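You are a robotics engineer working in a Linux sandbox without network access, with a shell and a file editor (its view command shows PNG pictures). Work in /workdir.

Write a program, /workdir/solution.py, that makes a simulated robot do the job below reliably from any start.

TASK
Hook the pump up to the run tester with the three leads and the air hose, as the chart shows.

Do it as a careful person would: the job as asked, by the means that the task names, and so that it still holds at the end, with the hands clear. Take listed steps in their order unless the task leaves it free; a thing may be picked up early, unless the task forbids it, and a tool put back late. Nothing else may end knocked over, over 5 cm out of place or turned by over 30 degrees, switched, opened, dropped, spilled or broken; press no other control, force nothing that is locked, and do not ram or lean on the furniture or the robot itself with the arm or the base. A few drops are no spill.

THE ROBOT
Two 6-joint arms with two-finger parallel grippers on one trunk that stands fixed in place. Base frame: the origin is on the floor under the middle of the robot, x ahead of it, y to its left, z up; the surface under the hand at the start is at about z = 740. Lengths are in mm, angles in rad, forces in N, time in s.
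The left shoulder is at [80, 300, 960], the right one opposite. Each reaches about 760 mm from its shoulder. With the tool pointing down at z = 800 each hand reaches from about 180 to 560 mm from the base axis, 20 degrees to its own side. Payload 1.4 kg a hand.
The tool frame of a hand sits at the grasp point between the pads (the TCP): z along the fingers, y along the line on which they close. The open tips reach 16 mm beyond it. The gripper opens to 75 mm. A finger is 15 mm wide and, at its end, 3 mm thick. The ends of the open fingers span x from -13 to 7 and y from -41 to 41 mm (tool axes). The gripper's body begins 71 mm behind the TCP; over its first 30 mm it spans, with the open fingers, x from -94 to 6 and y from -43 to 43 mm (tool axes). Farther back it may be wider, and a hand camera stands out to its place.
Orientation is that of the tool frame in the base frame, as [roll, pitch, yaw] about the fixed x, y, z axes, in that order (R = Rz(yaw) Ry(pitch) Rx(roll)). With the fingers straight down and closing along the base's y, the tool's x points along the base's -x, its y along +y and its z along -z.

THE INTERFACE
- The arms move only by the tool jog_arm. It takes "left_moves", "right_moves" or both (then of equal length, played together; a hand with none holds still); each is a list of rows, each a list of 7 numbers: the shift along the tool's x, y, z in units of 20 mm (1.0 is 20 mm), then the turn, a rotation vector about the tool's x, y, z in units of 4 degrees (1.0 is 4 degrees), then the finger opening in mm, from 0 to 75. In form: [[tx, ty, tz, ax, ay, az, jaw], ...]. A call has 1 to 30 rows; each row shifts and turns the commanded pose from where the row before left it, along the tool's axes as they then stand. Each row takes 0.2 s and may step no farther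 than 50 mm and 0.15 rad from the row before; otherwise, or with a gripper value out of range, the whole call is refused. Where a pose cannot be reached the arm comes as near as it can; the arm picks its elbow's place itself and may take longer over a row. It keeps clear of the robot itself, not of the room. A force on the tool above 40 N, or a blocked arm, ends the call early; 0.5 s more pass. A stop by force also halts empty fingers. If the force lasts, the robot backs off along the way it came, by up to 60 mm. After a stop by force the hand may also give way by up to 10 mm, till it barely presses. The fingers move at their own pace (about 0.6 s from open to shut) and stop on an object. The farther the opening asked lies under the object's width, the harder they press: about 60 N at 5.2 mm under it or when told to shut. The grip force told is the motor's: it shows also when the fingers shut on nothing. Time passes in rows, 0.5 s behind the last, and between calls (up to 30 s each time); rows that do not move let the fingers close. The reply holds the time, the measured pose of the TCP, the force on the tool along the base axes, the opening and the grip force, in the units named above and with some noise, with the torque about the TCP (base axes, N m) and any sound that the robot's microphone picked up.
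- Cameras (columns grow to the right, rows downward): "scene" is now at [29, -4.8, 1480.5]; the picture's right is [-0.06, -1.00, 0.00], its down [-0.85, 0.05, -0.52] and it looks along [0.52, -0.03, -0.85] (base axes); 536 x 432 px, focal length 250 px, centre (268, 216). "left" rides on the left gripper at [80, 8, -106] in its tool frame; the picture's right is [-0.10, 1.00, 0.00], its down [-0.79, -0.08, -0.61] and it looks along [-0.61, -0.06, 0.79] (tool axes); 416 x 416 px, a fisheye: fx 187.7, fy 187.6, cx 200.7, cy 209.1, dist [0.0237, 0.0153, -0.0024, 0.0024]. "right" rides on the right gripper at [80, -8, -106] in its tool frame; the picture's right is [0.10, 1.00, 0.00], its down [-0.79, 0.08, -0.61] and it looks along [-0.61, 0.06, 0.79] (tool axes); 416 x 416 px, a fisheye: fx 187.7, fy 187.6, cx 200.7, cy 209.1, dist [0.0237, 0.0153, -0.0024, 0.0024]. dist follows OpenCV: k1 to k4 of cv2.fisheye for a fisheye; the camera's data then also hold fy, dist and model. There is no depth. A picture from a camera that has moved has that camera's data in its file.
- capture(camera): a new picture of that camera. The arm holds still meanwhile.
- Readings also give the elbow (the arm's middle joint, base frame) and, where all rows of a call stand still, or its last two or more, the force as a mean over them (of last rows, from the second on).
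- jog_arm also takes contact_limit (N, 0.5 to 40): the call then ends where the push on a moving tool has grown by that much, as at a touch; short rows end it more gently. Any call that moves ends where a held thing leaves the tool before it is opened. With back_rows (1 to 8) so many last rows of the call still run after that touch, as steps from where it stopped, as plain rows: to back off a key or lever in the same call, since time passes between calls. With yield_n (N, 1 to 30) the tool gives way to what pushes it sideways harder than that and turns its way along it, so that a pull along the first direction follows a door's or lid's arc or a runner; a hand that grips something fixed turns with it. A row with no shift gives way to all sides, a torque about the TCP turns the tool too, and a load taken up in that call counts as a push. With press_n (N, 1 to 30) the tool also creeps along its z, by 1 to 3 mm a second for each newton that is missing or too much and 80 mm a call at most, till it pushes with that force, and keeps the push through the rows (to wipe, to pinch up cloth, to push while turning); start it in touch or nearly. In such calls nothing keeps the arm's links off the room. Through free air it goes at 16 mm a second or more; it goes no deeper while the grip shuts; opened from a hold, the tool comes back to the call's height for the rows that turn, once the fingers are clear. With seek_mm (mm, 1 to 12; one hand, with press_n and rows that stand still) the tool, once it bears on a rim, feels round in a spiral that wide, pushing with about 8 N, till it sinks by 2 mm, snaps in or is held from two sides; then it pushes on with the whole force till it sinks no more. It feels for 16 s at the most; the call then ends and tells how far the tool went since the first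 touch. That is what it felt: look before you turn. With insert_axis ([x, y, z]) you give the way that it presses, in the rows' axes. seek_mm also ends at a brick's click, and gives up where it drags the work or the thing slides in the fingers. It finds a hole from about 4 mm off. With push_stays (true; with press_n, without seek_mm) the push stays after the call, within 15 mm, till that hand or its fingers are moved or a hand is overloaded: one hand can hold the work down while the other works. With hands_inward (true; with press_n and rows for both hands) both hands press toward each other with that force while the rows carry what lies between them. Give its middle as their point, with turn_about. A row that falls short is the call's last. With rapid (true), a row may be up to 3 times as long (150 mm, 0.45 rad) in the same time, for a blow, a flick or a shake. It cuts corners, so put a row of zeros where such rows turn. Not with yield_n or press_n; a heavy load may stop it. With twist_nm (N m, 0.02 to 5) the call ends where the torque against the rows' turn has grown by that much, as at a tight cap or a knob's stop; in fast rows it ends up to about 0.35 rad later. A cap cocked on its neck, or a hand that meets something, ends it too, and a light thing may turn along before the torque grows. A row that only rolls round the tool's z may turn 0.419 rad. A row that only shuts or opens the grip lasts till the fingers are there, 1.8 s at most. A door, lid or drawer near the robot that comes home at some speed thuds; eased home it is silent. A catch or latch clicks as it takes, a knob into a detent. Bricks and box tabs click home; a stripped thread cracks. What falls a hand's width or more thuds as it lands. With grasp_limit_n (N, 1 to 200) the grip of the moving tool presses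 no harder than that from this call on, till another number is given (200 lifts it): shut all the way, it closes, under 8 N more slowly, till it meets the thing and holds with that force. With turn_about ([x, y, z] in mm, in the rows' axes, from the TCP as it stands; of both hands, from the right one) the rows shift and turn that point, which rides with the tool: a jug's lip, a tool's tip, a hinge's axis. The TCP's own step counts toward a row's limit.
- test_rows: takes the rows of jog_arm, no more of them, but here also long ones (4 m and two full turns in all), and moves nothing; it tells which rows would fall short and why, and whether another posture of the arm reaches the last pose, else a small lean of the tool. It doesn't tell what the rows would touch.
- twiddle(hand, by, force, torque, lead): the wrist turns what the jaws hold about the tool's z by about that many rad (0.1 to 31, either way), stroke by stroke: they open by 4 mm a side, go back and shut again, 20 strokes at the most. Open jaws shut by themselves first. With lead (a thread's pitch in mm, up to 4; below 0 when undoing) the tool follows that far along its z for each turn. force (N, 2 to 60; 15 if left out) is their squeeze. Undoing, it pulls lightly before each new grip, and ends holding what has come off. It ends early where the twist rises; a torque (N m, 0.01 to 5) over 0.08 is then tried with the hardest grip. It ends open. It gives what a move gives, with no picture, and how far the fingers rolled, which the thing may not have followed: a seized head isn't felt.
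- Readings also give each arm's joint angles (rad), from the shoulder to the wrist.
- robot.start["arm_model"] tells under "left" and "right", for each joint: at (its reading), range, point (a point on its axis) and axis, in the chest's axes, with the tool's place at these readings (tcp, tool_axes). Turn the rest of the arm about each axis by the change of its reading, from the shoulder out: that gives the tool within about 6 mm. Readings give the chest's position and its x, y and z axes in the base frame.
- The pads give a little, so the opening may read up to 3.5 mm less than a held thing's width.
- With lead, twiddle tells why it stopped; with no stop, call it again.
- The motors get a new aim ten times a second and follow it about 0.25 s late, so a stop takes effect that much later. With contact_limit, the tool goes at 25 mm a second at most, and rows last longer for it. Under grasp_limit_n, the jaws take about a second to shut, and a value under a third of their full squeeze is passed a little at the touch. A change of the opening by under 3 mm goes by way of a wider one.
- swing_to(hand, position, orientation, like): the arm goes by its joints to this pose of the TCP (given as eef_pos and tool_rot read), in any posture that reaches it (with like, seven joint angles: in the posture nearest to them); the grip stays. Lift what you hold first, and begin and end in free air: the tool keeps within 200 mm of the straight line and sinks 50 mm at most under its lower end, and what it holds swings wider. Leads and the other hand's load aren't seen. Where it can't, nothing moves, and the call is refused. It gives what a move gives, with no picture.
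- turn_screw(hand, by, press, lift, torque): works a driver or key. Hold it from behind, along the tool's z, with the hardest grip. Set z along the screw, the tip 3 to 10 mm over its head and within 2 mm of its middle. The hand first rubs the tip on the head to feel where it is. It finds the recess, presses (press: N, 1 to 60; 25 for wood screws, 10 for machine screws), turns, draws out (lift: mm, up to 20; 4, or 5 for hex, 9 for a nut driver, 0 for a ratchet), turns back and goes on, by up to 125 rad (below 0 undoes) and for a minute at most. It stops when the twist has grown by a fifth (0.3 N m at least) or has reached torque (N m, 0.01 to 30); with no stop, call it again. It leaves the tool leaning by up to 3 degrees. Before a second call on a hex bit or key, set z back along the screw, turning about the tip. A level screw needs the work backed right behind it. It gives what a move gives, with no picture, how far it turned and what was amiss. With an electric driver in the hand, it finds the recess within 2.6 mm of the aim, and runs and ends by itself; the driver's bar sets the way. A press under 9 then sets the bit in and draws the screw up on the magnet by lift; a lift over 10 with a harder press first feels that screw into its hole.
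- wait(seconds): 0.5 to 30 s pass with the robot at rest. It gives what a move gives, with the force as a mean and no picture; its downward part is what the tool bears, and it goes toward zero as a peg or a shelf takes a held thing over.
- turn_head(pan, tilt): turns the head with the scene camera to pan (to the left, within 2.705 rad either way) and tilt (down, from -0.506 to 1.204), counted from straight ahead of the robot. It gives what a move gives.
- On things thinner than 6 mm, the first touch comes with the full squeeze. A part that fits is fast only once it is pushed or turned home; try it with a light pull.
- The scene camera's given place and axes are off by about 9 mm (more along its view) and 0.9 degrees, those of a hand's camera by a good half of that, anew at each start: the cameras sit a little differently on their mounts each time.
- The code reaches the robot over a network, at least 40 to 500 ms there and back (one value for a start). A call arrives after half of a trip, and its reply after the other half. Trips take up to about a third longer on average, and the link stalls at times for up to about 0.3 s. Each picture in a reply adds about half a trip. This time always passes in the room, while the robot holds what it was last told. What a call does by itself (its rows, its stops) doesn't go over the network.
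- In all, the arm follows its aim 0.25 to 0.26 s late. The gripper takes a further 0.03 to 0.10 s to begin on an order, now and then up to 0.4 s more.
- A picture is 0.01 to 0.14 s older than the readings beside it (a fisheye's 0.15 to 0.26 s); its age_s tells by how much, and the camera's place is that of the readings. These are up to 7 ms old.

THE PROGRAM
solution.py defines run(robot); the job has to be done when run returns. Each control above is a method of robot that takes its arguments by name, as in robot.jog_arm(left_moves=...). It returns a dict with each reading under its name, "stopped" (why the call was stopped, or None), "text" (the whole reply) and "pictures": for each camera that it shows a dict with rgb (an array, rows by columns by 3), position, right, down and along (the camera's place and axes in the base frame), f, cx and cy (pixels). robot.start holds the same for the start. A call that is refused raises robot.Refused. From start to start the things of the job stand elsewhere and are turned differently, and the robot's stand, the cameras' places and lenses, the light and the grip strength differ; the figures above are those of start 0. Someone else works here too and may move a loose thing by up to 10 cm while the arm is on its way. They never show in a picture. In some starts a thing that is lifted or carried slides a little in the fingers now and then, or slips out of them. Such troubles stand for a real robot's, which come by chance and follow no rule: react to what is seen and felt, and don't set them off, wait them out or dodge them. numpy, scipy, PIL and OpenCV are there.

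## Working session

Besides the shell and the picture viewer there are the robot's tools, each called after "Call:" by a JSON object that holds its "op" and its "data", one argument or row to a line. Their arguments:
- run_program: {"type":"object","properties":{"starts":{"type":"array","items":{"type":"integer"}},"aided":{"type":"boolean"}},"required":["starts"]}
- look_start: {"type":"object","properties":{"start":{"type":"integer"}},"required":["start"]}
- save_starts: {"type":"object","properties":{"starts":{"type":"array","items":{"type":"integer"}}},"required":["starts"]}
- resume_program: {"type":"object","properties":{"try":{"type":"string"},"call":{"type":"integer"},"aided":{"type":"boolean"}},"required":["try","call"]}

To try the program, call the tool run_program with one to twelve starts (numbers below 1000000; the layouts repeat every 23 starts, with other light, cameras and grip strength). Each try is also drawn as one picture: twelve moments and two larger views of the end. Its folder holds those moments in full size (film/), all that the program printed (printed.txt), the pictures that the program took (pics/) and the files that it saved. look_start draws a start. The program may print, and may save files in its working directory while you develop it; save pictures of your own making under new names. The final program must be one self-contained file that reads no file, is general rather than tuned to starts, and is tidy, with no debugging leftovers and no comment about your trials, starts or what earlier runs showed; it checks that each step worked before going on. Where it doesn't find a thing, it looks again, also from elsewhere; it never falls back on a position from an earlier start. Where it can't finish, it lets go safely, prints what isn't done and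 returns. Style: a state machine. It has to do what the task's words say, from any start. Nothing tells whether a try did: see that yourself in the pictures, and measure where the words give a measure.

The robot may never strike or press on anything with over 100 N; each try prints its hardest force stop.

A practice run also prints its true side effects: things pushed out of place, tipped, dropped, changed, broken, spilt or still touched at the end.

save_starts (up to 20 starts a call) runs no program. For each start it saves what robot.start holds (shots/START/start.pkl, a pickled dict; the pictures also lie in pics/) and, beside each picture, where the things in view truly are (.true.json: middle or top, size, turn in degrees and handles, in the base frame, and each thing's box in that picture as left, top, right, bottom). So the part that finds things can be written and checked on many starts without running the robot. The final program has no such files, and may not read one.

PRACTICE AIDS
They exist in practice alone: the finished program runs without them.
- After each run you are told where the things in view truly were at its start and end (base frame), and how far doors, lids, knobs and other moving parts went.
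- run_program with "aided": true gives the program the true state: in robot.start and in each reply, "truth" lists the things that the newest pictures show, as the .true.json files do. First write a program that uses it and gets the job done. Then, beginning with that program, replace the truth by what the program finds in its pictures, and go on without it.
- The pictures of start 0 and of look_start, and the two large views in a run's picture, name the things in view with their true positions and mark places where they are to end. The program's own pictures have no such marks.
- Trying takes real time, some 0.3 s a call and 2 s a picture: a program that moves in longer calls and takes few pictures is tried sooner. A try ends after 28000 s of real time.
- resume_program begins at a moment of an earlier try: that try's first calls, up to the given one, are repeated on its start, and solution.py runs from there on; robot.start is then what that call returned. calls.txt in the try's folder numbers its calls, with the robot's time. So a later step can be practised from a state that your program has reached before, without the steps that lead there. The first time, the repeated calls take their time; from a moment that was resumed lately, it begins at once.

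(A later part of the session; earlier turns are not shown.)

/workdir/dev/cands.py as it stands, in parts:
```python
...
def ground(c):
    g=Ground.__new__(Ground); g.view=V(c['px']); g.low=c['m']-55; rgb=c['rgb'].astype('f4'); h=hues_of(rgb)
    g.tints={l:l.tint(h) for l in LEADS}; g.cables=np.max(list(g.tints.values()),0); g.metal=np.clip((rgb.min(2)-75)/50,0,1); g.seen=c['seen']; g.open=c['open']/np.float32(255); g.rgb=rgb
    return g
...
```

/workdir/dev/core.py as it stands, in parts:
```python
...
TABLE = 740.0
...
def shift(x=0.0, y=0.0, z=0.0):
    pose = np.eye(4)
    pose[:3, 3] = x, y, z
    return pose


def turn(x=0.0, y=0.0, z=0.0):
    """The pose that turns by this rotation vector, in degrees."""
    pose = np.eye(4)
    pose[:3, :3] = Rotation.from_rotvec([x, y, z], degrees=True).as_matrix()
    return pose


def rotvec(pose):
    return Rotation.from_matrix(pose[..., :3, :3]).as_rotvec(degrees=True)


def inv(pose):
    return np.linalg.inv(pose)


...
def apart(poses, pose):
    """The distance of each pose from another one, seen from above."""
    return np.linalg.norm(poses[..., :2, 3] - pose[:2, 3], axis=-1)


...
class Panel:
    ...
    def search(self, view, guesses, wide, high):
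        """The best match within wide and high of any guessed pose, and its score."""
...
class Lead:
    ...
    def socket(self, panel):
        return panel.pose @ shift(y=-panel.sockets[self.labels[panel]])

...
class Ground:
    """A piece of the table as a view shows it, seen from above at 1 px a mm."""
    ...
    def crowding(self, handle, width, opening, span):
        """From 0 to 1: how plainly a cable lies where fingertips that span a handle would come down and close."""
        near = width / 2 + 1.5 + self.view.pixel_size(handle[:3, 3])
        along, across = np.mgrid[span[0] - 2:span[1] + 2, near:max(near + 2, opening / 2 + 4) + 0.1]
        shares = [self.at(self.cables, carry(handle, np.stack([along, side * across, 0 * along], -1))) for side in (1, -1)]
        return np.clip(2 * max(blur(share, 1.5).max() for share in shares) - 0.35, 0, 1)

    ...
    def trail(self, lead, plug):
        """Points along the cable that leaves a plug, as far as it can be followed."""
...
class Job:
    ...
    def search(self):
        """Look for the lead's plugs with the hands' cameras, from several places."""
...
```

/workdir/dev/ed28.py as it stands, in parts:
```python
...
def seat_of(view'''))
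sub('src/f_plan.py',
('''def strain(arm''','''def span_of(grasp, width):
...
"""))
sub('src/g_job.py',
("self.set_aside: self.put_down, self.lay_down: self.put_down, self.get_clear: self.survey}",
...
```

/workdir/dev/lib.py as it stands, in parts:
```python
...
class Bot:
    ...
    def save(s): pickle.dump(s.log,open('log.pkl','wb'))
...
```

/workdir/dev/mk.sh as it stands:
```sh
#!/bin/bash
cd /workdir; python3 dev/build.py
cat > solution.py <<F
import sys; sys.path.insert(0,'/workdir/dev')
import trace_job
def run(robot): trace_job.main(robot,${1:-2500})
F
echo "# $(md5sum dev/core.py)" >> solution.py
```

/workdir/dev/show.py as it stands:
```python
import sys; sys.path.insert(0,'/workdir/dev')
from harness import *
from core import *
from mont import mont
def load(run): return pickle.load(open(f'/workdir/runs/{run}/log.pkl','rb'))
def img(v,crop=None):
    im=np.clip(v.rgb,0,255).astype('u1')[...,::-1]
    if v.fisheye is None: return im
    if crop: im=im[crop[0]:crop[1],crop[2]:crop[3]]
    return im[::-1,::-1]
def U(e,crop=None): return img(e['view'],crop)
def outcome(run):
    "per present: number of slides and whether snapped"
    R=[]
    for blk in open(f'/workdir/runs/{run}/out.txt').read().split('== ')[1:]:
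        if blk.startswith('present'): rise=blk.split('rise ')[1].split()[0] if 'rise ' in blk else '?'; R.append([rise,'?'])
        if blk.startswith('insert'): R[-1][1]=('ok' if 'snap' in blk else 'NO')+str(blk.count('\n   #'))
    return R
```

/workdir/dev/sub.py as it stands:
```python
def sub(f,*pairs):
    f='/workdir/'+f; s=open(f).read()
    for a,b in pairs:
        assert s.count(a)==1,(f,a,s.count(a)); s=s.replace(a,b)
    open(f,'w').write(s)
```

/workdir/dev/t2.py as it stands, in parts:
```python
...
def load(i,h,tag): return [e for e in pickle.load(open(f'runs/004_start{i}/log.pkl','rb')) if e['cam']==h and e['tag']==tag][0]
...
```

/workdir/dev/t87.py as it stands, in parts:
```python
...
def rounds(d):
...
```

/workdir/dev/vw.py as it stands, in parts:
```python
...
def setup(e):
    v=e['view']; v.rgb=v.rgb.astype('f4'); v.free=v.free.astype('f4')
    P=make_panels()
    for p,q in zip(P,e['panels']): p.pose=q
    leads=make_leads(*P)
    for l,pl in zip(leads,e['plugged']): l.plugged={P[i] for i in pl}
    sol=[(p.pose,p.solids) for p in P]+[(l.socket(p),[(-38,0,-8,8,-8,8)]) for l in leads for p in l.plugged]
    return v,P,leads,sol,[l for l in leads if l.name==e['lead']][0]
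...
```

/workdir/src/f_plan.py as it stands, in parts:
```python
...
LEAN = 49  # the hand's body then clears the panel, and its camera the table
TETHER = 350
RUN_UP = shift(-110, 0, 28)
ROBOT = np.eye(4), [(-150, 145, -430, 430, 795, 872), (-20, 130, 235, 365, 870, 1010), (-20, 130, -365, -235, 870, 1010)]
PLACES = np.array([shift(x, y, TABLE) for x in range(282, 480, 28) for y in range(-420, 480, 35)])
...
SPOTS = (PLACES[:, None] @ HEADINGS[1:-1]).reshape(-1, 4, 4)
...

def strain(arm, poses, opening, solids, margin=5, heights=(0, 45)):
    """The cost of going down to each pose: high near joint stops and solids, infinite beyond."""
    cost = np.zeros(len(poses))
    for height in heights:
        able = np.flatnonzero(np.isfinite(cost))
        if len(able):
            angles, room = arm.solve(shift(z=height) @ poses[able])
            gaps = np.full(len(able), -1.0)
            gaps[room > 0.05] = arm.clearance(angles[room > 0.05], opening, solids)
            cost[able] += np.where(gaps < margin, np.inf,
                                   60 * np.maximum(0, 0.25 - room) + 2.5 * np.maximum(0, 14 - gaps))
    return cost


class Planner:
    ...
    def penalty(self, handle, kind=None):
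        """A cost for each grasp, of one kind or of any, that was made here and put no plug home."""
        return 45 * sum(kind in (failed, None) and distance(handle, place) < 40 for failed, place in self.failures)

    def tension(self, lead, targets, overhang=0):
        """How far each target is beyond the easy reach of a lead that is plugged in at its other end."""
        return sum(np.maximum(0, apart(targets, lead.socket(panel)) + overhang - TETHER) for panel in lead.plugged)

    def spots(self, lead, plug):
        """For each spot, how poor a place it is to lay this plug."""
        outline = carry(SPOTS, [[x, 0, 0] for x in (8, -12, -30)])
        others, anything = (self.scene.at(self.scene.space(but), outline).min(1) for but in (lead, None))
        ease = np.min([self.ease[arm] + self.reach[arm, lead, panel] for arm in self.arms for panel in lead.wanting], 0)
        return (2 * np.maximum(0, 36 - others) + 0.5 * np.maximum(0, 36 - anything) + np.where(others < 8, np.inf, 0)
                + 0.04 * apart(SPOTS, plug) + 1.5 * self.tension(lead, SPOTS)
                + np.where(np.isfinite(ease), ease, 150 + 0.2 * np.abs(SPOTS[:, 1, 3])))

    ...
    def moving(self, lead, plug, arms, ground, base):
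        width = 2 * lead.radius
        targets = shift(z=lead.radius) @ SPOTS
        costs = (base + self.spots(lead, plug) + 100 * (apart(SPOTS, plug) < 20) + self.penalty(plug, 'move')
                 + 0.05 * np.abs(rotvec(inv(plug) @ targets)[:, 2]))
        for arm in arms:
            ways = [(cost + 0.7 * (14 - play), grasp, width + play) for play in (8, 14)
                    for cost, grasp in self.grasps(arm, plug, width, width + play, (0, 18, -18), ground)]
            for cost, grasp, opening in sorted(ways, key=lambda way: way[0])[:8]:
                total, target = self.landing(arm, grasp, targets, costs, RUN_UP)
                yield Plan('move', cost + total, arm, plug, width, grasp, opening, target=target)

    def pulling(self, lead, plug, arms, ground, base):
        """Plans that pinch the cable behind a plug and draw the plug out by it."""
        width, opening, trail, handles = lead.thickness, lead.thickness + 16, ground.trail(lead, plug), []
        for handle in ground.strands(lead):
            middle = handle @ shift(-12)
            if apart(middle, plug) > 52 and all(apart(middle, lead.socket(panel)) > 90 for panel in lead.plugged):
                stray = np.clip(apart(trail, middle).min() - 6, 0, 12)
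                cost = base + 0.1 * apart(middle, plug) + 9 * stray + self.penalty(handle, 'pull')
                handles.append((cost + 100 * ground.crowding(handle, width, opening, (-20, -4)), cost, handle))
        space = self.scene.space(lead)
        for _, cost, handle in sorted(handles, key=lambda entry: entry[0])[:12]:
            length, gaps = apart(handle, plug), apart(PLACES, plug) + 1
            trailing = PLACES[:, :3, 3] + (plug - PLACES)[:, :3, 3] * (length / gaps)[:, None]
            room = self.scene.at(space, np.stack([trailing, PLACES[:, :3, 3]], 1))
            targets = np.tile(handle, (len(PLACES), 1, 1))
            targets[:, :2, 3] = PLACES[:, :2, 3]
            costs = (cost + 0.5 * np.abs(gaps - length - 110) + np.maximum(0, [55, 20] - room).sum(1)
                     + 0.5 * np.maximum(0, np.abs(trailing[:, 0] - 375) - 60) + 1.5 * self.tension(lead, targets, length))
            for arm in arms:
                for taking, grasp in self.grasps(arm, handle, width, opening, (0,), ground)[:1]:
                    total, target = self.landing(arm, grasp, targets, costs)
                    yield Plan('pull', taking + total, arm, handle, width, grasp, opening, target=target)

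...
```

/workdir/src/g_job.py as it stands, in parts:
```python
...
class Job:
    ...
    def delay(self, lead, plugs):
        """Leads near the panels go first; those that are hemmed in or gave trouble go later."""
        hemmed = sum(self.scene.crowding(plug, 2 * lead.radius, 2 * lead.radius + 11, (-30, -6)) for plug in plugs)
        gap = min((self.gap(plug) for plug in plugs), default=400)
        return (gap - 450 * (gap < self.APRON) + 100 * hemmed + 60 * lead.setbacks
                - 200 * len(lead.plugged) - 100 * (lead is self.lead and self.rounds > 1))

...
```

View /workdir/v/a.png

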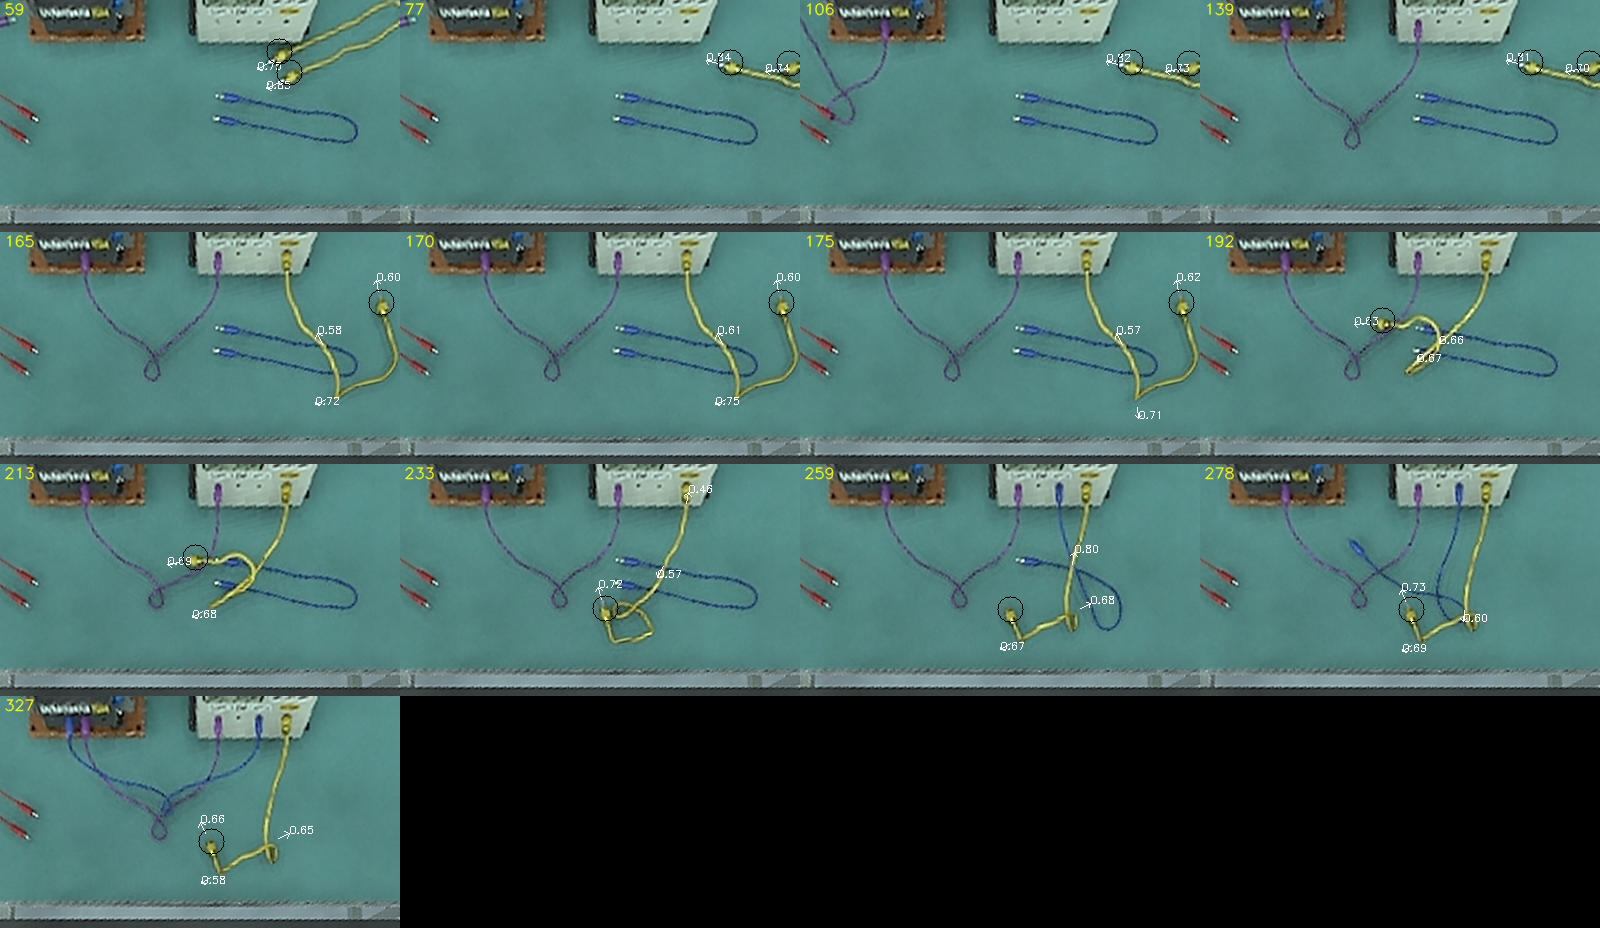

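```bash
cd /workdir/dev; cat > t92.py <<'E'
from t87 import *
import os
H=collections.defaultdict(list); Ld=collections.defaultdict(list); M=collections.defaultdict(list)
for a in sys.argv[1:]:
  for d in sorted(glob.glob(f'/workdir/runs/{a}*')):
    if not os.path.exists(d+'/out.txt'): continue
    A=rounds(d); hd=[r['n'] for r in A if r['lead']=='air' and r['ok']]
    for lead in ('air','red','blue','purple'):
        R=[r for r in A if r['lead']==lead]
        if not R: continue
        k=[r for r in R if r['plugged']]
        if not k: continue
        if lead=='air': H[k[0]['done']].append(len(R))
        else: Ld[k[0]['done'],len(hd)>1 and hd[1]<k[0]['n']].append(len(R))
        for r in R:
            m=re.search(r'-> (U1|U2|Z2|OUT|START|LINE|NEUTRAL|FLOW)',r['blk'])
            if m and '== enter' in r['blk']: M[m[1],r['done']].append(r['blk'].count('== withdraw'))
for D in (H,Ld,M):
    for k in sorted(D): print(k,len(D[k]),'%.1f'%np.mean(D[k]),sorted(D[k])[-12:])
    print()
E
python3 t92.py 024 025 026 027 028 029 031 033
```

```text
0 15 6.7 [3, 4, 4, 4, 5, 5, 5, 5, 6, 8, 14, 29]
1 16 8.2 [3, 3, 3, 4, 5, 6, 6, 7, 7, 10, 18, 52]
2 19 5.7 [3, 4, 4, 4, 4, 4, 5, 6, 6, 8, 12, 30]
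3 10 11.7 [2, 2, 3, 4, 4, 5, 16, 17, 31, 33]

(0, False) 54 4.4 [5, 5, 6, 6, 6, 8, 9, 9, 10, 16, 16, 17]
(1, False) 36 4.8 [5, 5, 6, 6, 6, 6, 6, 7, 7, 8, 9, 19]
(1, True) 12 4.6 [3, 3, 3, 4, 4, 4, 5, 5, 6, 6, 6, 6]
(2, False) 21 5.5 [3, 4, 4, 4, 5, 5, 6, 8, 10, 11, 13, 19]
(2, True) 25 4.8 [4, 4, 4, 5, 5, 5, 6, 6, 8, 9, 13, 14]
(3, True) 32 6.8 [7, 7, 7, 8, 10, 10, 11, 11, 12, 14, 14, 23]

('FLOW', 0) 14 0.1 [0, 0, 0, 0, 0, 0, 0, 0, 0, 0, 0, 1]
('FLOW', 1) 17 0.4 [0, 0, 0, 0, 0, 0, 0, 0, 0, 0, 1, 6]
('FLOW', 2) 19 0.2 [0, 0, 0, 0, 0, 0, 0, 0, 0, 0, 1, 2]
('FLOW', 3) 10 0.0 [0, 0, 0, 0, 0, 0, 0, 0, 0, 0]
('LINE', 0) 7 0.0 [0, 0, 0, 0, 0, 0, 0]
('LINE', 1) 14 0.1 [0, 0, 0, 0, 0, 0, 0, 0, 0, 0, 1, 1]
('LINE', 2) 27 0.9 [0, 0, 0, 0, 0, 0, 1, 1, 2, 4, 8, 8]
('LINE', 3) 14 0.6 [0, 0, 0, 0, 0, 0, 0, 1, 1, 1, 2, 3]
('NEUTRAL', 0) 9 0.0 [0, 0, 0, 0, 0, 0, 0, 0, 0]
('NEUTRAL', 1) 15 0.4 [0, 0, 0, 0, 0, 0, 0, 0, 0, 0, 2, 4]
('NEUTRAL', 2) 15 0.1 [0, 0, 0, 0, 0, 0, 0, 0, 0, 0, 0, 1]
('NEUTRAL', 3) 21 0.2 [0, 0, 0, 0, 0, 0, 0, 0, 0, 1, 1, 2]
('OUT', 0) 15 1.8 [0, 0, 0, 0, 0, 2, 2, 2, 2, 6, 6, 7]
('OUT', 1) 12 0.5 [0, 0, 0, 0, 0, 0, 0, 0, 0, 0, 2, 4]
('OUT', 2) 23 1.4 [0, 0, 0, 0, 0, 1, 3, 4, 4, 6, 6, 8]
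('OUT', 3) 20 3.0 [0, 0, 2, 3, 5, 6, 6, 6, 8, 8, 8, 8]
('START', 0) 37 0.7 [0, 0, 0, 0, 0, 0, 1, 4, 4, 6, 6, 6]
('START', 1) 20 0.8 [0, 0, 0, 0, 0, 0, 0, 1, 2, 2, 4, 8]
('START', 2) 2 0.0 [0, 0]
('START', 3) 2 0.0 [0, 0]
('U1', 0) 7 0.0 [0, 0, 0, 0, 0, 0, 0]
('U1', 1) 14 0.0 [0, 0, 0, 0, 0, 0, 0, 0, 0, 0, 0, 0]
('U1', 2) 29 0.4 [0, 0, 0, 0, 0, 0, 0, 0, 0, 3, 5, 5]
('U1', 3) 10 0.0 [0, 0, 0, 0, 0, 0, 0, 0, 0, 0]
('U2', 0) 10 0.8 [0, 0, 0, 0, 0, 0, 0, 0, 0, 8]
('U2', 1) 13 0.2 [0, 0, 0, 0, 0, 0, 0, 0, 0, 0, 1, 2]
('U2', 2) 15 0.6 [0, 0, 0, 0, 0, 0, 0, 0, 0, 1, 2, 6]
('U2', 3) 27 1.6 [0, 0, 2, 2, 3, 4, 4, 4, 4, 6, 6, 8]
('Z2', 0) 40 0.2 [0, 0, 0, 0, 0, 0, 0, 1, 1, 1, 2, 4]
('Z2', 1) 18 0.4 [0, 0, 0, 0, 0, 0, 0, 0, 0, 1, 2, 4]
('Z2', 2) 3 0.7 [0, 0, 2]
('Z2', 3) 4 0.2 [0, 0, 0, 1]
('Z2', 4) 1 0.0 [0]
```

```bash
cd /workdir/dev; cat > t93.py <<'E'
"pulls: slant of view across the strand against outcome"
from vw import *
from t87 import rounds
import glob,re
rows=[]
for a in sys.argv[1:]:
  for d in sorted(glob.glob(f'/workdir/runs/{a}*')):
    R=[r for r in rounds(d) if r['kind']=='pull']
    if not R: continue
    L=load(d.split('/')[-1])
    for r in R:
        n=int(re.search(r'== pick #(\d+)',r['blk'])[1]); e=[e for e in L if e['n']<=n][-1]
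        v,P,leads,sol,own=setup(e); H=shift(*r['plug'][:2],TABLE+3)@turn(z=r['plug'][2]); eye=(inv(H)@v.pose)[:3,3]
        g=Ground(v,r['plug'][:2]-100,r['plug'][:2]+100,leads,sol); w=own.thickness
        tr=[t for t in r['trouble'] if t.startswith('pick')]
        rows.append((r['lead']=='air',abs(eye[1])/eye[2],0 if not tr else 1 if 'shut' in tr[0] else 2,min([np.linalg.norm(r['plug'][:2]-p) for p in r['plugged']]+[999]),*[g.crowding(H,w,w+p,(-24,0)) for p in (16,26,36)]))
X=np.array(rows,float); np.save('pulls.npy',X)
for h in (1,0):
    S=X[X[:,0]==h]; print('hose' if h else 'lead',len(S),(S[:,4:]<0.1).mean(0).round(2).tolist())
    for k,b in ((1,(0,.1,.2,.3,.45,2)),(3,(0,150,200,250,500,1000))):
        for lo,hi in zip(b,b[1:]):
            m=(S[:,k]>=lo)&(S[:,k]<hi); print('  ',hi,np.bincount(S[m,2].astype(int),minlength=3))
E
python3 t93.py 027 029 031 032 033
```

```text
Traceback (most recent call last):
  File "/workdir/dev/t93.py", line 10, in <module>
    L=load(d.split('/')[-1])
  File "/workdir/dev/show.py", line 5, in load
    def load(run): return pickle.load(open(f'/workdir/runs/{run}/log.pkl','rb'))
                                      ~~~~^^^^^^^^^^^^^^^^^^^^^^^^^^^^^^^^^^^^^
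FileNotFoundError: [Errno 2] No such file or directory: '/workdir/runs/027_start10/log.pkl'
```

```bash
cd /workdir/dev; sed -i "s/    if not R: continue/    if not R or not os.path.exists(d+'\/log.pkl'): continue/" t93.py; python3 t93.py 029 031 032 033; df -h /workdir | tail -1
```

```text
hose 58 [0.76, 0.6, 0.48]
   0.1 [9 4 1]
   0.2 [12  0  0]
   0.3 [7 1 2]
   0.45 [7 7 2]
   2 [2 2 2]
   150 [5 9 1]
   200 [13  3  1]
   250 [10  0  4]
   500 [5 2 1]
   1000 [4 0 0]
lead 30 [0.8, 0.6, 0.5]
   0.1 [13  0  0]
   0.2 [5 0 0]
   0.3 [7 0 0]
   0.45 [1 0 0]
   2 [4 0 0]
   150 [4 0 0]
   200 [13  0  0]
   250 [6 0 0]
   500 [2 0 0]
   1000 [5 0 0]
/dev/vda        252G  4.4G   77G   6% /
```

```bash
cd /workdir/dev; cp -r ../src src_v7a; python3 - <<'E'
from sub import sub
sub('src/f_plan.py',
("TETHER = 350\n","TETHER = 270, 350  # between these distances from its other end, a plug's cable is neither slack nor taut\n"),
("(-150, 145, -430, 430, 795, 872)","(-150, 168, -430, 430, 795, 890)"),
('''        """How far each target is beyond the easy reach of a lead that is plugged in at its other end."""
        return sum(np.maximum(0, apart(targets, lead.socket(panel)) + overhang - TETHER) for panel in lead.plugged)
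''','''        """For each target, the cost of drawing taut, or of coiling, a lead that is plugged in at its other end."""
        spans = [apart(targets, lead.socket(panel)) + overhang for panel in lead.plugged]
        return sum(1.5 * np.maximum(0, span - TETHER[1]) + slack(lead, span) for span in spans)
'''),
("+ 1.5 * self.tension(lead, SPOTS)","+ self.tension(lead, SPOTS)"),
("+ 1.5 * self.tension(lead, targets, length))","+ self.tension(lead, targets, length))"),
('''def strain(arm,''','''def slack(lead, span):
    """The cost of laying a plug this near to where its cable comes from; a thick one then coils up."""
    return lead.thickness ** 2 / 100 * np.maximum(0, TETHER[0] - span)


def strain(arm,'''),
('''                 + 0.05 * np.abs(rotvec(inv(plug) @ targets)[:, 2]))
''','''                 + 0.05 * np.abs(rotvec(inv(plug) @ targets)[:, 2]))
        if not lead.plugged:
            costs += slack(lead, apart(SPOTS, ground.trail(lead, plug)[-1]))
'''),
("lead.thickness, lead.thickness + 16, ground","lead.thickness, 4 * lead.thickness + 4, ground"),
("lead.socket(panel)) > 90 for panel","lead.socket(panel)) > 21 * width for panel"),
('''                cost = base + 0.1 * apart(middle, plug) + 9 * stray + self.penalty(handle, 'pull')
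''','''                _, aside, above = (inv(middle) @ ground.view.pose)[:3, 3]
                cost = (base + 0.1 * apart(middle, plug) + 9 * stray + width ** 2 * abs(aside) / above
                        + self.penalty(handle, 'pull'))
'''),
('''"""Plans that pinch the cable behind a plug and draw the plug out by it."""''','''"""Plans that pinch the cable behind a plug and draw the plug out by it.

        A thick cable may stand off the table, most of all near its socket, and is then misplaced by a slanting view.
        """'''))
sub('src/g_job.py',
('''"""Leads near the panels go first; those that are hemmed in or gave trouble go later."""''','''"""Leads that are begun, stiff or near the panels go first; those hemmed in or troublesome go later."""'''),
('''+ 60 * lead.setbacks
                - 200 * len(lead.plugged)''','''+ 60 * lead.setbacks - 60 * lead.thickness
                - 400 * len(lead.plugged)'''))
E
for r in 106 108; do grep -B14 "does not show" ../runs/033_start$r/out.txt | cut -c1-160; done
```

```text
  socket [524.8 236.9 801.9 | 0.1 0.0 0.0] d [-0.8 -0.7  1. ] true d [ 3.2 -3.2  3.9] z 812.0 yaw -133.0 tilt 67
== enter #345 t=919 real=573 air hose
   settled [-24.2 -0.7 1.4 | -0.2 0.2 0.2]
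   #347 bear [-3  0  1] 0 -> [-10.0 -0.0 -4.9 | -0.1 1.5 0.3] [-3.8, -1.3, -0.2] 13.8 []
   #348 bear [-8.  -0.  -4.9] 5 -> [-9.0 0.1 -4.7 | -0.2 0.5 0.1] [-5.2, -0.3, 0.8] 13.8 []
   #349 bear [-7.   0.1 -4.7] 9 -> [-8.0 0.7 -4.5 | -0.1 0.2 0.2] [-13.0, -0.7, 2.6] 13.8 []
== push #349 t=927 real=580 air hose
   #350 bear [-6.   0.7 -4.5] 12 -> [-7.9 0.8 -5.2 | -0.2 0.3 0.1] [-14.5, 0.2, 3.1] 13.8 []
   #351 bear [-5.9  0.7 -4.5] 15 -> [-8.0 0.9 -9.5 | -0.2 0.7 0.2] [-12.4, -0.8, 2.2] 13.8 []
   #352 bear [-13.    0.3  -2.3] 0 -> [-13.1 1.3 -7.0 | -0.3 0.6 -0.2] [0.3, -1.6, -3.5] 13.8 []
== withdraw #352 t=931 real=584 air hose
== measure #353 t=932 real=586 air hose
   came [-4.6 -2.6 -3.9]
  held None
measure: the plug does not show between the fingers
  match 0.73
  socket [485.4 -90.4 800.5 | -0.2 0.0 0.0] d [-0.6  2.   0.2] true d [-1.6 -0.5 -0.6] z 804.0 yaw -91.0 tilt 90
== enter #484 t=1251 real=889 blue lead
   settled [-23.0 0.7 1.3 | -0.3 -0.0 -0.4]
   settled [-23.3 -0.7 2.7 | 0.3 0.0 0.0]
   settled [-22.9 -1.5 2.4 | -0.4 0.1 0.1]
   #488 bear [-3.   0.   2.5] 0 -> [-15.3 1.2 -6.8 | 1.2 2.5 -1.4] [-4.9, 0.9, 0.7] 11.4 []
   #489 bear [-13.3   1.2  -6.8] 5 -> [-14.0 -0.6 -7.4 | 0.6 0.8 -0.5] [-6.2, -0.6, 1.6] 11.4 []
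== withdraw #489 t=1262 real=900 blue lead
== measure #490 t=1264 real=901 blue lead
   came [-2.   3.3  3.9]
  held z3.5/p18
   came [0.3 0.1 0.4]
  held None
measure: the plug does not show between the fingers
```

```bash
cd /workdir/dev; python3 - <<'E'
from sub import sub
sub('src/f_plan.py',("(-150, 168, -430, 430, 795, 890)","(-150, 156, -430, 430, 795, 890)"))
E
./mk.sh 4000; cat ../solution.py
```

```text
import sys; sys.path.insert(0,'/workdir/dev')
import trace_job
def run(robot): trace_job.main(robot,4000)
# a940cb3d0c64fe92de9c4987493cfb67  dev/core.py
```

Call:
{"op": "run_program", "data": {
  "starts": [127,134,125,128,123,130,131,120,126,129,137,122],
  "aided": true
}}

```text
start 127: the program ran to its end; ended at 1812 s after 678 calls; force stops 0; side effects: none; picture: runs/034_start127/film.png
truly, at the start (base frame, mm): red test lead middle [455.0, 469.0, 743.0]; red plug middle [356.0, 360.0, 746.0], turned -36.0 degrees; red plug middle [397.0, 343.0, 746.0], turned -34.0 degrees; blue test lead middle [380.0, -179.0, 743.0]; blue plug middle [383.0, -36.0, 746.0], turned -10.0 degrees; blue plug middle [427.0, -44.0, 746.0], turned -10.0 degrees; purple test lead middle [552.0, 535.0, 743.0]; purple plug middle [575.0, 394.0, 746.0], turned 14.0 degrees; yellow air hose middle [546.0, -274.0, 744.0]; hose plug middle [463.0, -157.0, 747.0], turned 26.0 degrees; hose plug middle [503.0, -138.0, 747.0], turned 26.0 degrees; finished twin pump middle [587.0, 222.0, 859.0], turned -90.0 degrees
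truly, at the end (base frame, mm): red test lead middle [453.0, 110.0, 786.0]; red plug middle [519.0, -54.0, 802.0], turned 90.0 degrees; red plug middle [519.0, 272.0, 802.0], turned 91.0 degrees; blue test lead middle [423.0, 69.0, 775.0]; blue plug middle [520.0, 244.0, 802.0], turned -90.0 degrees; blue plug middle [519.0, -90.0, 802.0], turned -89.0 degrees; purple test lead middle [416.0, 100.0, 786.0]; purple plug middle [519.0, -18.0, 802.0], turned -89.0 degrees; purple plug middle [520.0, 216.0, 802.0], turned 89.0 degrees; yellow air hose middle [412.0, 31.0, 788.0]; hose plug middle [518.0, -137.0, 802.0], turned 90.0 degrees; hose plug middle [519.0, 184.0, 801.0], turned -90.0 degrees; head gasket middle [455.0, -820.0, 758.0], turned -90.0 degrees
real 1354 t 1812 calls 678 pics 117 plugged [2, 2, 2, 2] setbacks [0, 2, 7, 2] rounds 32

start 134: the program ran to its end; ended at 1878 s after 619 calls; force stops 0; side effects: none; picture: runs/034_start134/film.png
truly, at the start (base frame, mm): red test lead middle [399.0, 230.0, 743.0]; red plug middle [335.0, 102.0, 746.0], turned -18.0 degrees; red plug middle [377.0, 89.0, 746.0], turned -18.0 degrees; blue test lead middle [447.0, -222.0, 743.0]; blue plug middle [348.0, -118.0, 746.0], turned 36.0 degrees; blue plug middle [384.0, -93.0, 746.0], turned 35.0 degrees; purple test lead middle [499.0, 217.0, 743.0]; purple plug middle [459.0, 79.0, 746.0], turned -7.0 degrees; purple plug middle [502.0, 74.0, 746.0], turned -7.0 degrees; yellow air hose middle [490.0, -289.0, 746.0]; hose plug middle [472.0, -147.0, 748.0], turned -7.0 degrees; hose plug middle [517.0, -148.0, 747.0], turned 0.0 degrees; finished twin pump middle [587.0, 122.0, 859.0], turned -90.0 degrees
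truly, at the end (base frame, mm): red test lead middle [437.0, -4.0, 772.0]; red plug middle [519.0, 172.0, 802.0], turned 91.0 degrees; red plug middle [519.0, -154.0, 802.0], turned -91.0 degrees; blue test lead middle [428.0, -31.0, 798.0]; blue plug middle [519.0, -190.0, 802.0], turned -90.0 degrees; blue plug middle [519.0, 143.0, 802.0], turned -88.0 degrees; purple test lead middle [415.0, -9.0, 774.0]; purple plug middle [519.0, 116.0, 802.0], turned -89.0 degrees; purple plug middle [519.0, -118.0, 802.0], turned -91.0 degrees; yellow air hose middle [421.0, -63.0, 783.0]; hose plug middle [519.0, 84.0, 802.0], turned -88.0 degrees; hose plug middle [519.0, -237.0, 802.0], turned -91.0 degrees
real 1469 t 1878 calls 619 pics 94 plugged [2, 2, 2, 2] setbacks [1, 0, 0, 0] rounds 22

start 125: the program ran to its end; ended at 1054 s after 388 calls; force stops 0; side effects: none; picture: runs/034_start125/film.png
truly, at the start (base frame, mm): red test lead middle [415.0, 393.0, 743.0]; red plug middle [321.0, 285.0, 746.0], turned -32.0 degrees; red plug middle [359.0, 262.0, 746.0], turned -32.0 degrees; blue test lead middle [395.0, -230.0, 743.0]; blue plug middle [453.0, -100.0, 746.0], turned -28.0 degrees; blue plug middle [490.0, -123.0, 746.0], turned -34.0 degrees; purple test lead middle [479.0, 273.0, 743.0]; purple plug middle [443.0, 141.0, 746.0], turned -19.0 degrees; purple plug middle [484.0, 127.0, 746.0], turned -19.0 degrees; yellow air hose middle [371.0, -194.0, 746.0]; hose plug middle [329.0, -57.0, 747.0], turned 9.0 degrees; hose plug middle [373.0, -51.0, 747.0], turned 9.0 degrees; finished twin pump middle [587.0, 172.0, 859.0], turned -90.0 degrees
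truly, at the end (base frame, mm): red test lead middle [433.0, 54.0, 778.0]; red plug middle [519.0, 222.0, 802.0], turned -89.0 degrees; red plug middle [519.0, -104.0, 802.0], turned 89.0 degrees; blue test lead middle [467.0, 4.0, 784.0]; blue plug middle [519.0, -140.0, 802.0], turned -90.0 degrees; blue plug middle [519.0, 194.0, 802.0], turned -87.0 degrees; purple test lead middle [421.0, 45.0, 765.0]; purple plug middle [519.0, -68.0, 802.0], turned -90.0 degrees; purple plug middle [519.0, 166.0, 802.0], turned -87.0 degrees; yellow air hose middle [434.0, -28.0, 779.0]; hose plug middle [519.0, -188.0, 802.0], turned -90.0 degrees; hose plug middle [519.0, 133.0, 802.0], turned -88.0 degrees
real 833 t 1054 calls 388 pics 66 plugged [2, 2, 2, 2] setbacks [0, 0, 0, 0] rounds 16

start 128: the program ran to its end; ended at 1334 s after 424 calls; force stops 0; side effects: none; picture: runs/034_start128/film.png
truly, at the start (base frame, mm): red test lead middle [345.0, 427.0, 743.0]; red plug middle [315.0, 287.0, 746.0], turned -3.0 degrees; red plug middle [358.0, 285.0, 746.0], turned -3.0 degrees; blue test lead middle [364.0, -247.0, 743.0]; blue plug middle [376.0, -105.0, 746.0], turned -14.0 degrees; blue plug middle [418.0, -115.0, 746.0], turned -14.0 degrees; purple test lead middle [591.0, 575.0, 743.0]; purple plug middle [504.0, 462.0, 746.0], turned -29.0 degrees; purple plug middle [543.0, 441.0, 746.0], turned -28.0 degrees; yellow air hose middle [491.0, -279.0, 744.0]; hose plug middle [469.0, -138.0, 747.0], turned 0.0 degrees; hose plug middle [513.0, -138.0, 747.0], turned 0.0 degrees; finished twin pump middle [587.0, 272.0, 859.0], turned -90.0 degrees
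truly, at the end (base frame, mm): red test lead middle [438.0, 163.0, 784.0]; red plug middle [519.0, -4.0, 802.0], turned 90.0 degrees; red plug middle [519.0, 322.0, 802.0], turned 91.0 degrees; blue test lead middle [430.0, 116.0, 776.0]; blue plug middle [519.0, 294.0, 802.0], turned -90.0 degrees; blue plug middle [519.0, -40.0, 802.0], turned -90.0 degrees; purple test lead middle [461.0, 104.0, 780.0]; purple plug middle [520.0, 266.0, 802.0], turned 91.0 degrees; purple plug middle [519.0, 32.0, 802.0], turned 90.0 degrees; yellow air hose middle [484.0, 95.0, 788.0]; hose plug middle [519.0, 234.0, 802.0], turned 91.0 degrees; hose plug middle [518.0, -87.0, 802.0], turned -91.0 degrees; head gasket middle [455.0, -770.0, 758.0], turned -90.0 degrees
real 1006 t 1334 calls 424 pics 69 plugged [2, 2, 2, 2] setbacks [1, 0, 0, 1] rounds 18

start 123: the program ran to its end; ended at 1193 s after 416 calls; force stops 1, the hardest at 40 N; side effects: none; picture: runs/034_start123/film.png
truly, at the start (base frame, mm): red test lead middle [318.0, 233.0, 743.0]; red plug middle [365.0, 98.0, 746.0], turned 28.0 degrees; red plug middle [404.0, 118.0, 746.0], turned 28.0 degrees; blue test lead middle [338.0, -288.0, 743.0]; blue plug middle [237.0, -187.0, 746.0], turned 36.0 degrees; blue plug middle [272.0, -161.0, 746.0], turned 36.0 degrees; purple test lead middle [391.0, 395.0, 743.0]; purple plug middle [372.0, 253.0, 746.0], turned 1.0 degrees; purple plug middle [416.0, 254.0, 746.0], turned 1.0 degrees; yellow air hose middle [438.0, -213.0, 744.0]; hose plug middle [349.0, -102.0, 747.0], turned 30.0 degrees; hose plug middle [387.0, -80.0, 747.0], turned 30.0 degrees
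truly, at the end (base frame, mm): red test lead middle [408.0, 16.0, 772.0]; red plug middle [468.0, -104.0, 802.0], turned 116.0 degrees; red plug middle [468.0, 222.0, 802.0], turned 92.0 degrees; blue test lead middle [403.0, 40.0, 785.0]; blue plug middle [468.0, 194.0, 802.0], turned 90.0 degrees; blue plug middle [469.0, -140.0, 802.0], turned 90.0 degrees; purple test lead middle [405.0, 83.0, 783.0]; purple plug middle [469.0, -68.0, 802.0], turned -90.0 degrees; purple plug middle [468.0, 166.0, 801.0], turned 98.0 degrees; yellow air hose middle [377.0, -26.0, 780.0]; hose plug middle [468.0, -187.0, 802.0], turned -91.0 degrees; hose plug middle [469.0, 133.0, 802.0], turned -89.0 degrees
real 936 t 1193 calls 416 pics 73 plugged [2, 2, 2, 2] setbacks [0, 0, 0, 4] rounds 18

start 130: the program ran to its end; ended at 1487 s after 487 calls; force stops 0; side effects: none; picture: runs/034_start130/film.png
truly, at the start (base frame, mm): red test lead middle [387.0, 350.0, 743.0]; red plug middle [305.0, 233.0, 746.0], turned -26.0 degrees; red plug middle [344.0, 214.0, 746.0], turned -26.0 degrees; blue test lead middle [400.0, -326.0, 743.0]; blue plug middle [381.0, -184.0, 746.0], turned -1.0 degrees; blue plug middle [425.0, -185.0, 746.0], turned -1.0 degrees; purple test lead middle [513.0, 420.0, 743.0]; purple plug middle [432.0, 302.0, 746.0], turned -26.0 degrees; purple plug middle [472.0, 283.0, 746.0], turned -26.0 degrees; yellow air hose middle [343.0, -172.0, 744.0]; hose plug middle [318.0, -31.0, 747.0], turned 1.0 degrees; hose plug middle [363.0, -30.0, 747.0], turned 1.0 degrees; finished twin pump middle [587.0, 222.0, 859.0], turned -90.0 degrees
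truly, at the end (base frame, mm): red test lead middle [429.0, 110.0, 776.0]; red plug middle [519.0, -54.0, 802.0], turned 91.0 degrees; red plug middle [519.0, 272.0, 802.0], turned 91.0 degrees; blue test lead middle [442.0, 76.0, 776.0]; blue plug middle [519.0, -90.0, 802.0], turned -90.0 degrees; blue plug middle [519.0, 244.0, 802.0], turned -88.0 degrees; purple test lead middle [499.0, 65.0, 786.0]; purple plug middle [519.0, -18.0, 802.0], turned 91.0 degrees; purple plug middle [519.0, 216.0, 802.0], turned 90.0 degrees; yellow air hose middle [493.0, 50.0, 783.0]; hose plug middle [519.0, -137.0, 802.0], turned -91.0 degrees; hose plug middle [519.0, 184.0, 802.0], turned 88.0 degrees; head gasket middle [455.0, -820.0, 758.0], turned -90.0 degrees
real 1117 t 1486 calls 487 pics 78 plugged [2, 2, 2, 2] setbacks [0, 0, 0, 0] rounds 21

start 131: the program ran to its end; ended at 1656 s after 602 calls; force stops 0; side effects: none; picture: runs/034_start131/film.png
truly, at the start (base frame, mm): red test lead middle [327.0, 405.0, 743.0]; red plug middle [263.0, 277.0, 746.0], turned -18.0 degrees; red plug middle [305.0, 264.0, 746.0], turned -18.0 degrees; blue test lead middle [316.0, -236.0, 743.0]; blue plug middle [219.0, -130.0, 746.0], turned 28.0 degrees; blue plug middle [257.0, -106.0, 746.0], turned 33.0 degrees; purple test lead middle [398.0, 500.0, 743.0]; purple plug middle [426.0, 360.0, 746.0], turned 16.0 degrees; purple plug middle [468.0, 375.0, 746.0], turned 22.0 degrees; yellow air hose middle [319.0, -181.0, 746.0]; hose plug middle [336.0, -40.0, 747.0], turned -18.0 degrees; hose plug middle [380.0, -51.0, 747.0], turned -15.0 degrees; finished twin pump middle [537.0, 222.0, 859.0], turned -90.0 degrees
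truly, at the end (base frame, mm): red test lead middle [384.0, 119.0, 784.0]; red plug middle [469.0, -54.0, 802.0], turned -91.0 degrees; red plug middle [469.0, 272.0, 802.0], turned 91.0 degrees; blue test lead middle [398.0, 104.0, 778.0]; blue plug middle [469.0, -90.0, 802.0], turned -90.0 degrees; blue plug middle [469.0, 244.0, 802.0], turned 92.0 degrees; purple test lead middle [380.0, 96.0, 763.0]; purple plug middle [469.0, -18.0, 802.0], turned -90.0 degrees; purple plug middle [469.0, 216.0, 802.0], turned 91.0 degrees; yellow air hose middle [381.0, 14.0, 776.0]; hose plug middle [468.0, -138.0, 801.0], turned -81.0 degrees; hose plug middle [469.0, 184.0, 802.0], turned 89.0 degrees; head gasket middle [405.0, -820.0, 758.0], turned -90.0 degrees
real 1400 t 1656 calls 602 pics 92 plugged [2, 2, 2, 2] setbacks [0, 4, 0, 1] rounds 24

start 120: the program ran to its end; ended at 1825 s after 712 calls; force stops 0; side effects: none; picture: runs/034_start120/film.png
truly, at the start (base frame, mm): red test lead middle [363.0, 390.0, 743.0]; red plug middle [359.0, 246.0, 746.0], turned 7.0 degrees; red plug middle [403.0, 253.0, 746.0], turned 8.0 degrees; blue test lead middle [505.0, -187.0, 743.0]; blue plug middle [477.0, -47.0, 746.0], turned 2.0 degrees; blue plug middle [521.0, -45.0, 746.0], turned 2.0 degrees; purple test lead middle [392.0, 481.0, 744.0]; purple plug middle [447.0, 349.0, 746.0], turned 25.0 degrees; purple plug middle [484.0, 372.0, 746.0], turned 33.0 degrees; yellow air hose middle [417.0, -166.0, 744.0]; hose plug middle [339.0, -47.0, 747.0], turned 26.0 degrees; hose plug middle [379.0, -27.0, 747.0], turned 25.0 degrees; finished twin pump middle [587.0, 222.0, 859.0], turned -90.0 degrees
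truly, at the end (base frame, mm): red test lead middle [413.0, 110.0, 771.0]; red plug middle [519.0, -54.0, 802.0], turned 90.0 degrees; red plug middle [519.0, 272.0, 802.0], turned 94.0 degrees; blue test lead middle [417.0, 78.0, 768.0]; blue plug middle [519.0, 244.0, 802.0], turned -88.0 degrees; blue plug middle [518.0, -90.0, 802.0], turned -88.0 degrees; purple test lead middle [421.0, 103.0, 778.0]; purple plug middle [519.0, -18.0, 802.0], turned 88.0 degrees; purple plug middle [519.0, 216.0, 802.0], turned 91.0 degrees; yellow air hose middle [453.0, 49.0, 802.0]; hose plug middle [518.0, -137.0, 802.0], turned -91.0 degrees; hose plug middle [519.0, 184.0, 802.0], turned 92.0 degrees
real 1312 t 1825 calls 712 pics 121 plugged [2, 2, 2, 2] setbacks [0, 0, 0, 7] rounds 30

start 126: the program ran to its end; ended at 4044 s after 1622 calls; force stops 3, the hardest at 40 N; side effects: hk yellow lead is still touched; picture: runs/034_start126/film.png
truly, at the start (base frame, mm): red test lead middle [314.0, 271.0, 743.0]; red plug middle [380.0, 144.0, 746.0], turned 36.0 degrees; red plug middle [415.0, 170.0, 746.0], turned 36.0 degrees; blue test lead middle [469.0, -250.0, 743.0]; blue plug middle [434.0, -111.0, 746.0], turned 5.0 degrees; blue plug middle [478.0, -107.0, 746.0], turned 5.0 degrees; purple test lead middle [488.0, 373.0, 743.0]; purple plug middle [399.0, 261.0, 746.0], turned -30.0 degrees; purple plug middle [437.0, 239.0, 746.0], turned -29.0 degrees; yellow air hose middle [388.0, -192.0, 744.0]; hose plug middle [349.0, -54.0, 747.0], turned 7.0 degrees; hose plug middle [393.0, -49.0, 747.0], turned 7.0 degrees; finished twin pump middle [587.0, 222.0, 859.0], turned -90.0 degrees
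truly, at the end (base frame, mm): red test lead middle [338.0, -20.0, 760.0]; red plug middle [430.0, -49.0, 757.0], turned 72.0 degrees; red plug middle [371.0, -75.0, 748.0], turned 49.0 degrees; blue test lead middle [420.0, 68.0, 757.0]; blue plug middle [519.0, -90.0, 802.0], turned -88.0 degrees; purple test lead middle [470.0, 54.0, 764.0]; purple plug middle [519.0, -18.0, 802.0], turned 90.0 degrees; yellow air hose middle [441.0, 18.0, 789.0]; hose plug middle [518.0, -137.0, 802.0], turned 92.0 degrees; hose plug middle [526.0, 184.0, 789.0], turned 102.0 degrees; finished twin pump middle [575.0, 230.0, 861.0], turned -82.0 degrees; hook-up chart middle [787.0, 184.0, 948.0], turned -92.0 degrees
real 3084 t 4044 calls 1622 pics 241 plugged [0, 1, 1, 1] setbacks [10, 0, 11, 4] rounds 56

start 129: the program ran to its end; ended at 1084 s after 410 calls; force stops 1, the hardest at 40 N; side effects: none; picture: runs/034_start129/film.png
truly, at the start (base frame, mm): red test lead middle [338.0, 543.0, 743.0]; red plug middle [383.0, 407.0, 746.0], turned 27.0 degrees; red plug middle [422.0, 428.0, 746.0], turned 27.0 degrees; blue test lead middle [504.0, -156.0, 743.0]; blue plug middle [465.0, -28.0, 746.0], turned 21.0 degrees; blue plug middle [506.0, -12.0, 746.0], turned 21.0 degrees; purple test lead middle [485.0, 459.0, 743.0]; purple plug middle [444.0, 321.0, 746.0], turned -8.0 degrees; purple plug middle [487.0, 315.0, 746.0], turned -8.0 degrees; yellow air hose middle [347.0, -134.0, 744.0]; hose plug middle [368.0, 7.0, 747.0], turned -18.0 degrees; hose plug middle [410.0, -6.0, 747.0], turned -18.0 degrees; finished twin pump middle [587.0, 272.0, 859.0], turned -90.0 degrees
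truly, at the end (base frame, mm): red test lead middle [416.0, 164.0, 772.0]; red plug middle [519.0, -4.0, 802.0], turned -90.0 degrees; red plug middle [519.0, 322.0, 802.0], turned 91.0 degrees; blue test lead middle [441.0, 144.0, 786.0]; blue plug middle [519.0, -40.0, 802.0], turned -90.0 degrees; blue plug middle [519.0, 294.0, 802.0], turned 89.0 degrees; purple test lead middle [412.0, 154.0, 771.0]; purple plug middle [519.0, 33.0, 802.0], turned 91.0 degrees; purple plug middle [520.0, 266.0, 802.0], turned 90.0 degrees; yellow air hose middle [458.0, 50.0, 786.0]; hose plug middle [520.0, 234.0, 802.0], turned -90.0 degrees; hose plug middle [518.0, -88.0, 802.0], turned -90.0 degrees; head gasket middle [455.0, -770.0, 758.0], turned -90.0 degrees
real 856 t 1084 calls 410 pics 66 plugged [2, 2, 2, 2] setbacks [0, 1, 0, 0] rounds 17

start 137: the program ran to its end; ended at 1436 s after 520 calls; force stops 0; side effects: none; picture: runs/034_start137/film.png
truly, at the start (base frame, mm): red test lead middle [326.0, 279.0, 743.0]; red plug middle [330.0, 136.0, 746.0], turned 10.0 degrees; red plug middle [373.0, 144.0, 746.0], turned 10.0 degrees; blue test lead middle [360.0, -356.0, 743.0]; blue plug middle [302.0, -226.0, 746.0], turned 15.0 degrees; blue plug middle [345.0, -214.0, 746.0], turned 15.0 degrees; purple test lead middle [452.0, 229.0, 743.0]; purple plug middle [455.0, 86.0, 746.0], turned 10.0 degrees; purple plug middle [498.0, 93.0, 746.0], turned 10.0 degrees; yellow air hose middle [485.0, -329.0, 744.0]; hose plug middle [444.0, -192.0, 747.0], turned 8.0 degrees; hose plug middle [488.0, -186.0, 747.0], turned 8.0 degrees; finished twin pump middle [587.0, 122.0, 859.0], turned -90.0 degrees
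truly, at the end (base frame, mm): red test lead middle [430.0, 13.0, 790.0]; red plug middle [519.0, 172.0, 802.0], turned 91.0 degrees; red plug middle [519.0, -154.0, 802.0], turned -91.0 degrees; blue test lead middle [437.0, -9.0, 800.0]; blue plug middle [519.0, -190.0, 802.0], turned -89.0 degrees; blue plug middle [519.0, 144.0, 802.0], turned -93.0 degrees; purple test lead middle [413.0, -1.0, 780.0]; purple plug middle [519.0, -118.0, 802.0], turned -91.0 degrees; purple plug middle [519.0, 116.0, 802.0], turned -88.0 degrees; yellow air hose middle [409.0, -79.0, 775.0]; hose plug middle [519.0, 83.0, 802.0], turned -87.0 degrees; hose plug middle [519.0, -238.0, 802.0], turned -90.0 degrees
real 1198 t 1435 calls 520 pics 80 plugged [2, 2, 2, 2] setbacks [0, 3, 0, 0] rounds 21

start 122: the program ran to its end; ended at 1449 s after 537 calls; force stops 0; side effects: none; picture: runs/034_start122/film.png
truly, at the start (base frame, mm): red test lead middle [357.0, 352.0, 743.0]; red plug middle [308.0, 217.0, 746.0], turned -11.0 degrees; red plug middle [352.0, 209.0, 746.0], turned -11.0 degrees; blue test lead middle [222.0, -190.0, 733.0]; blue plug middle [261.0, -53.0, 746.0], turned -28.0 degrees; blue plug middle [300.0, -74.0, 746.0], turned -28.0 degrees; purple test lead middle [546.0, 463.0, 743.0]; purple plug middle [447.0, 358.0, 746.0], turned -35.0 degrees; purple plug middle [484.0, 334.0, 746.0], turned -34.0 degrees; yellow air hose middle [512.0, -223.0, 744.0]; hose plug middle [464.0, -89.0, 747.0], turned 11.0 degrees; hose plug middle [508.0, -80.0, 747.0], turned 11.0 degrees; finished twin pump middle [587.0, 222.0, 859.0], turned -90.0 degrees
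truly, at the end (base frame, mm): red test lead middle [412.0, 111.0, 776.0]; red plug middle [519.0, -54.0, 802.0], turned -92.0 degrees; red plug middle [519.0, 271.0, 802.0], turned 91.0 degrees; blue test lead middle [414.0, 75.0, 772.0]; blue plug middle [519.0, 244.0, 801.0], turned 87.0 degrees; blue plug middle [519.0, -90.0, 802.0], turned -89.0 degrees; purple test lead middle [433.0, 87.0, 781.0]; purple plug middle [519.0, -18.0, 802.0], turned -89.0 degrees; purple plug middle [519.0, 216.0, 802.0], turned 90.0 degrees; yellow air hose middle [434.0, 24.0, 780.0]; hose plug middle [519.0, -137.0, 801.0], turned -88.0 degrees; hose plug middle [519.0, 183.0, 802.0], turned -86.0 degrees
real 1042 t 1449 calls 537 pics 82 plugged [2, 2, 2, 2] setbacks [0, 0, 0, 1] rounds 24
```

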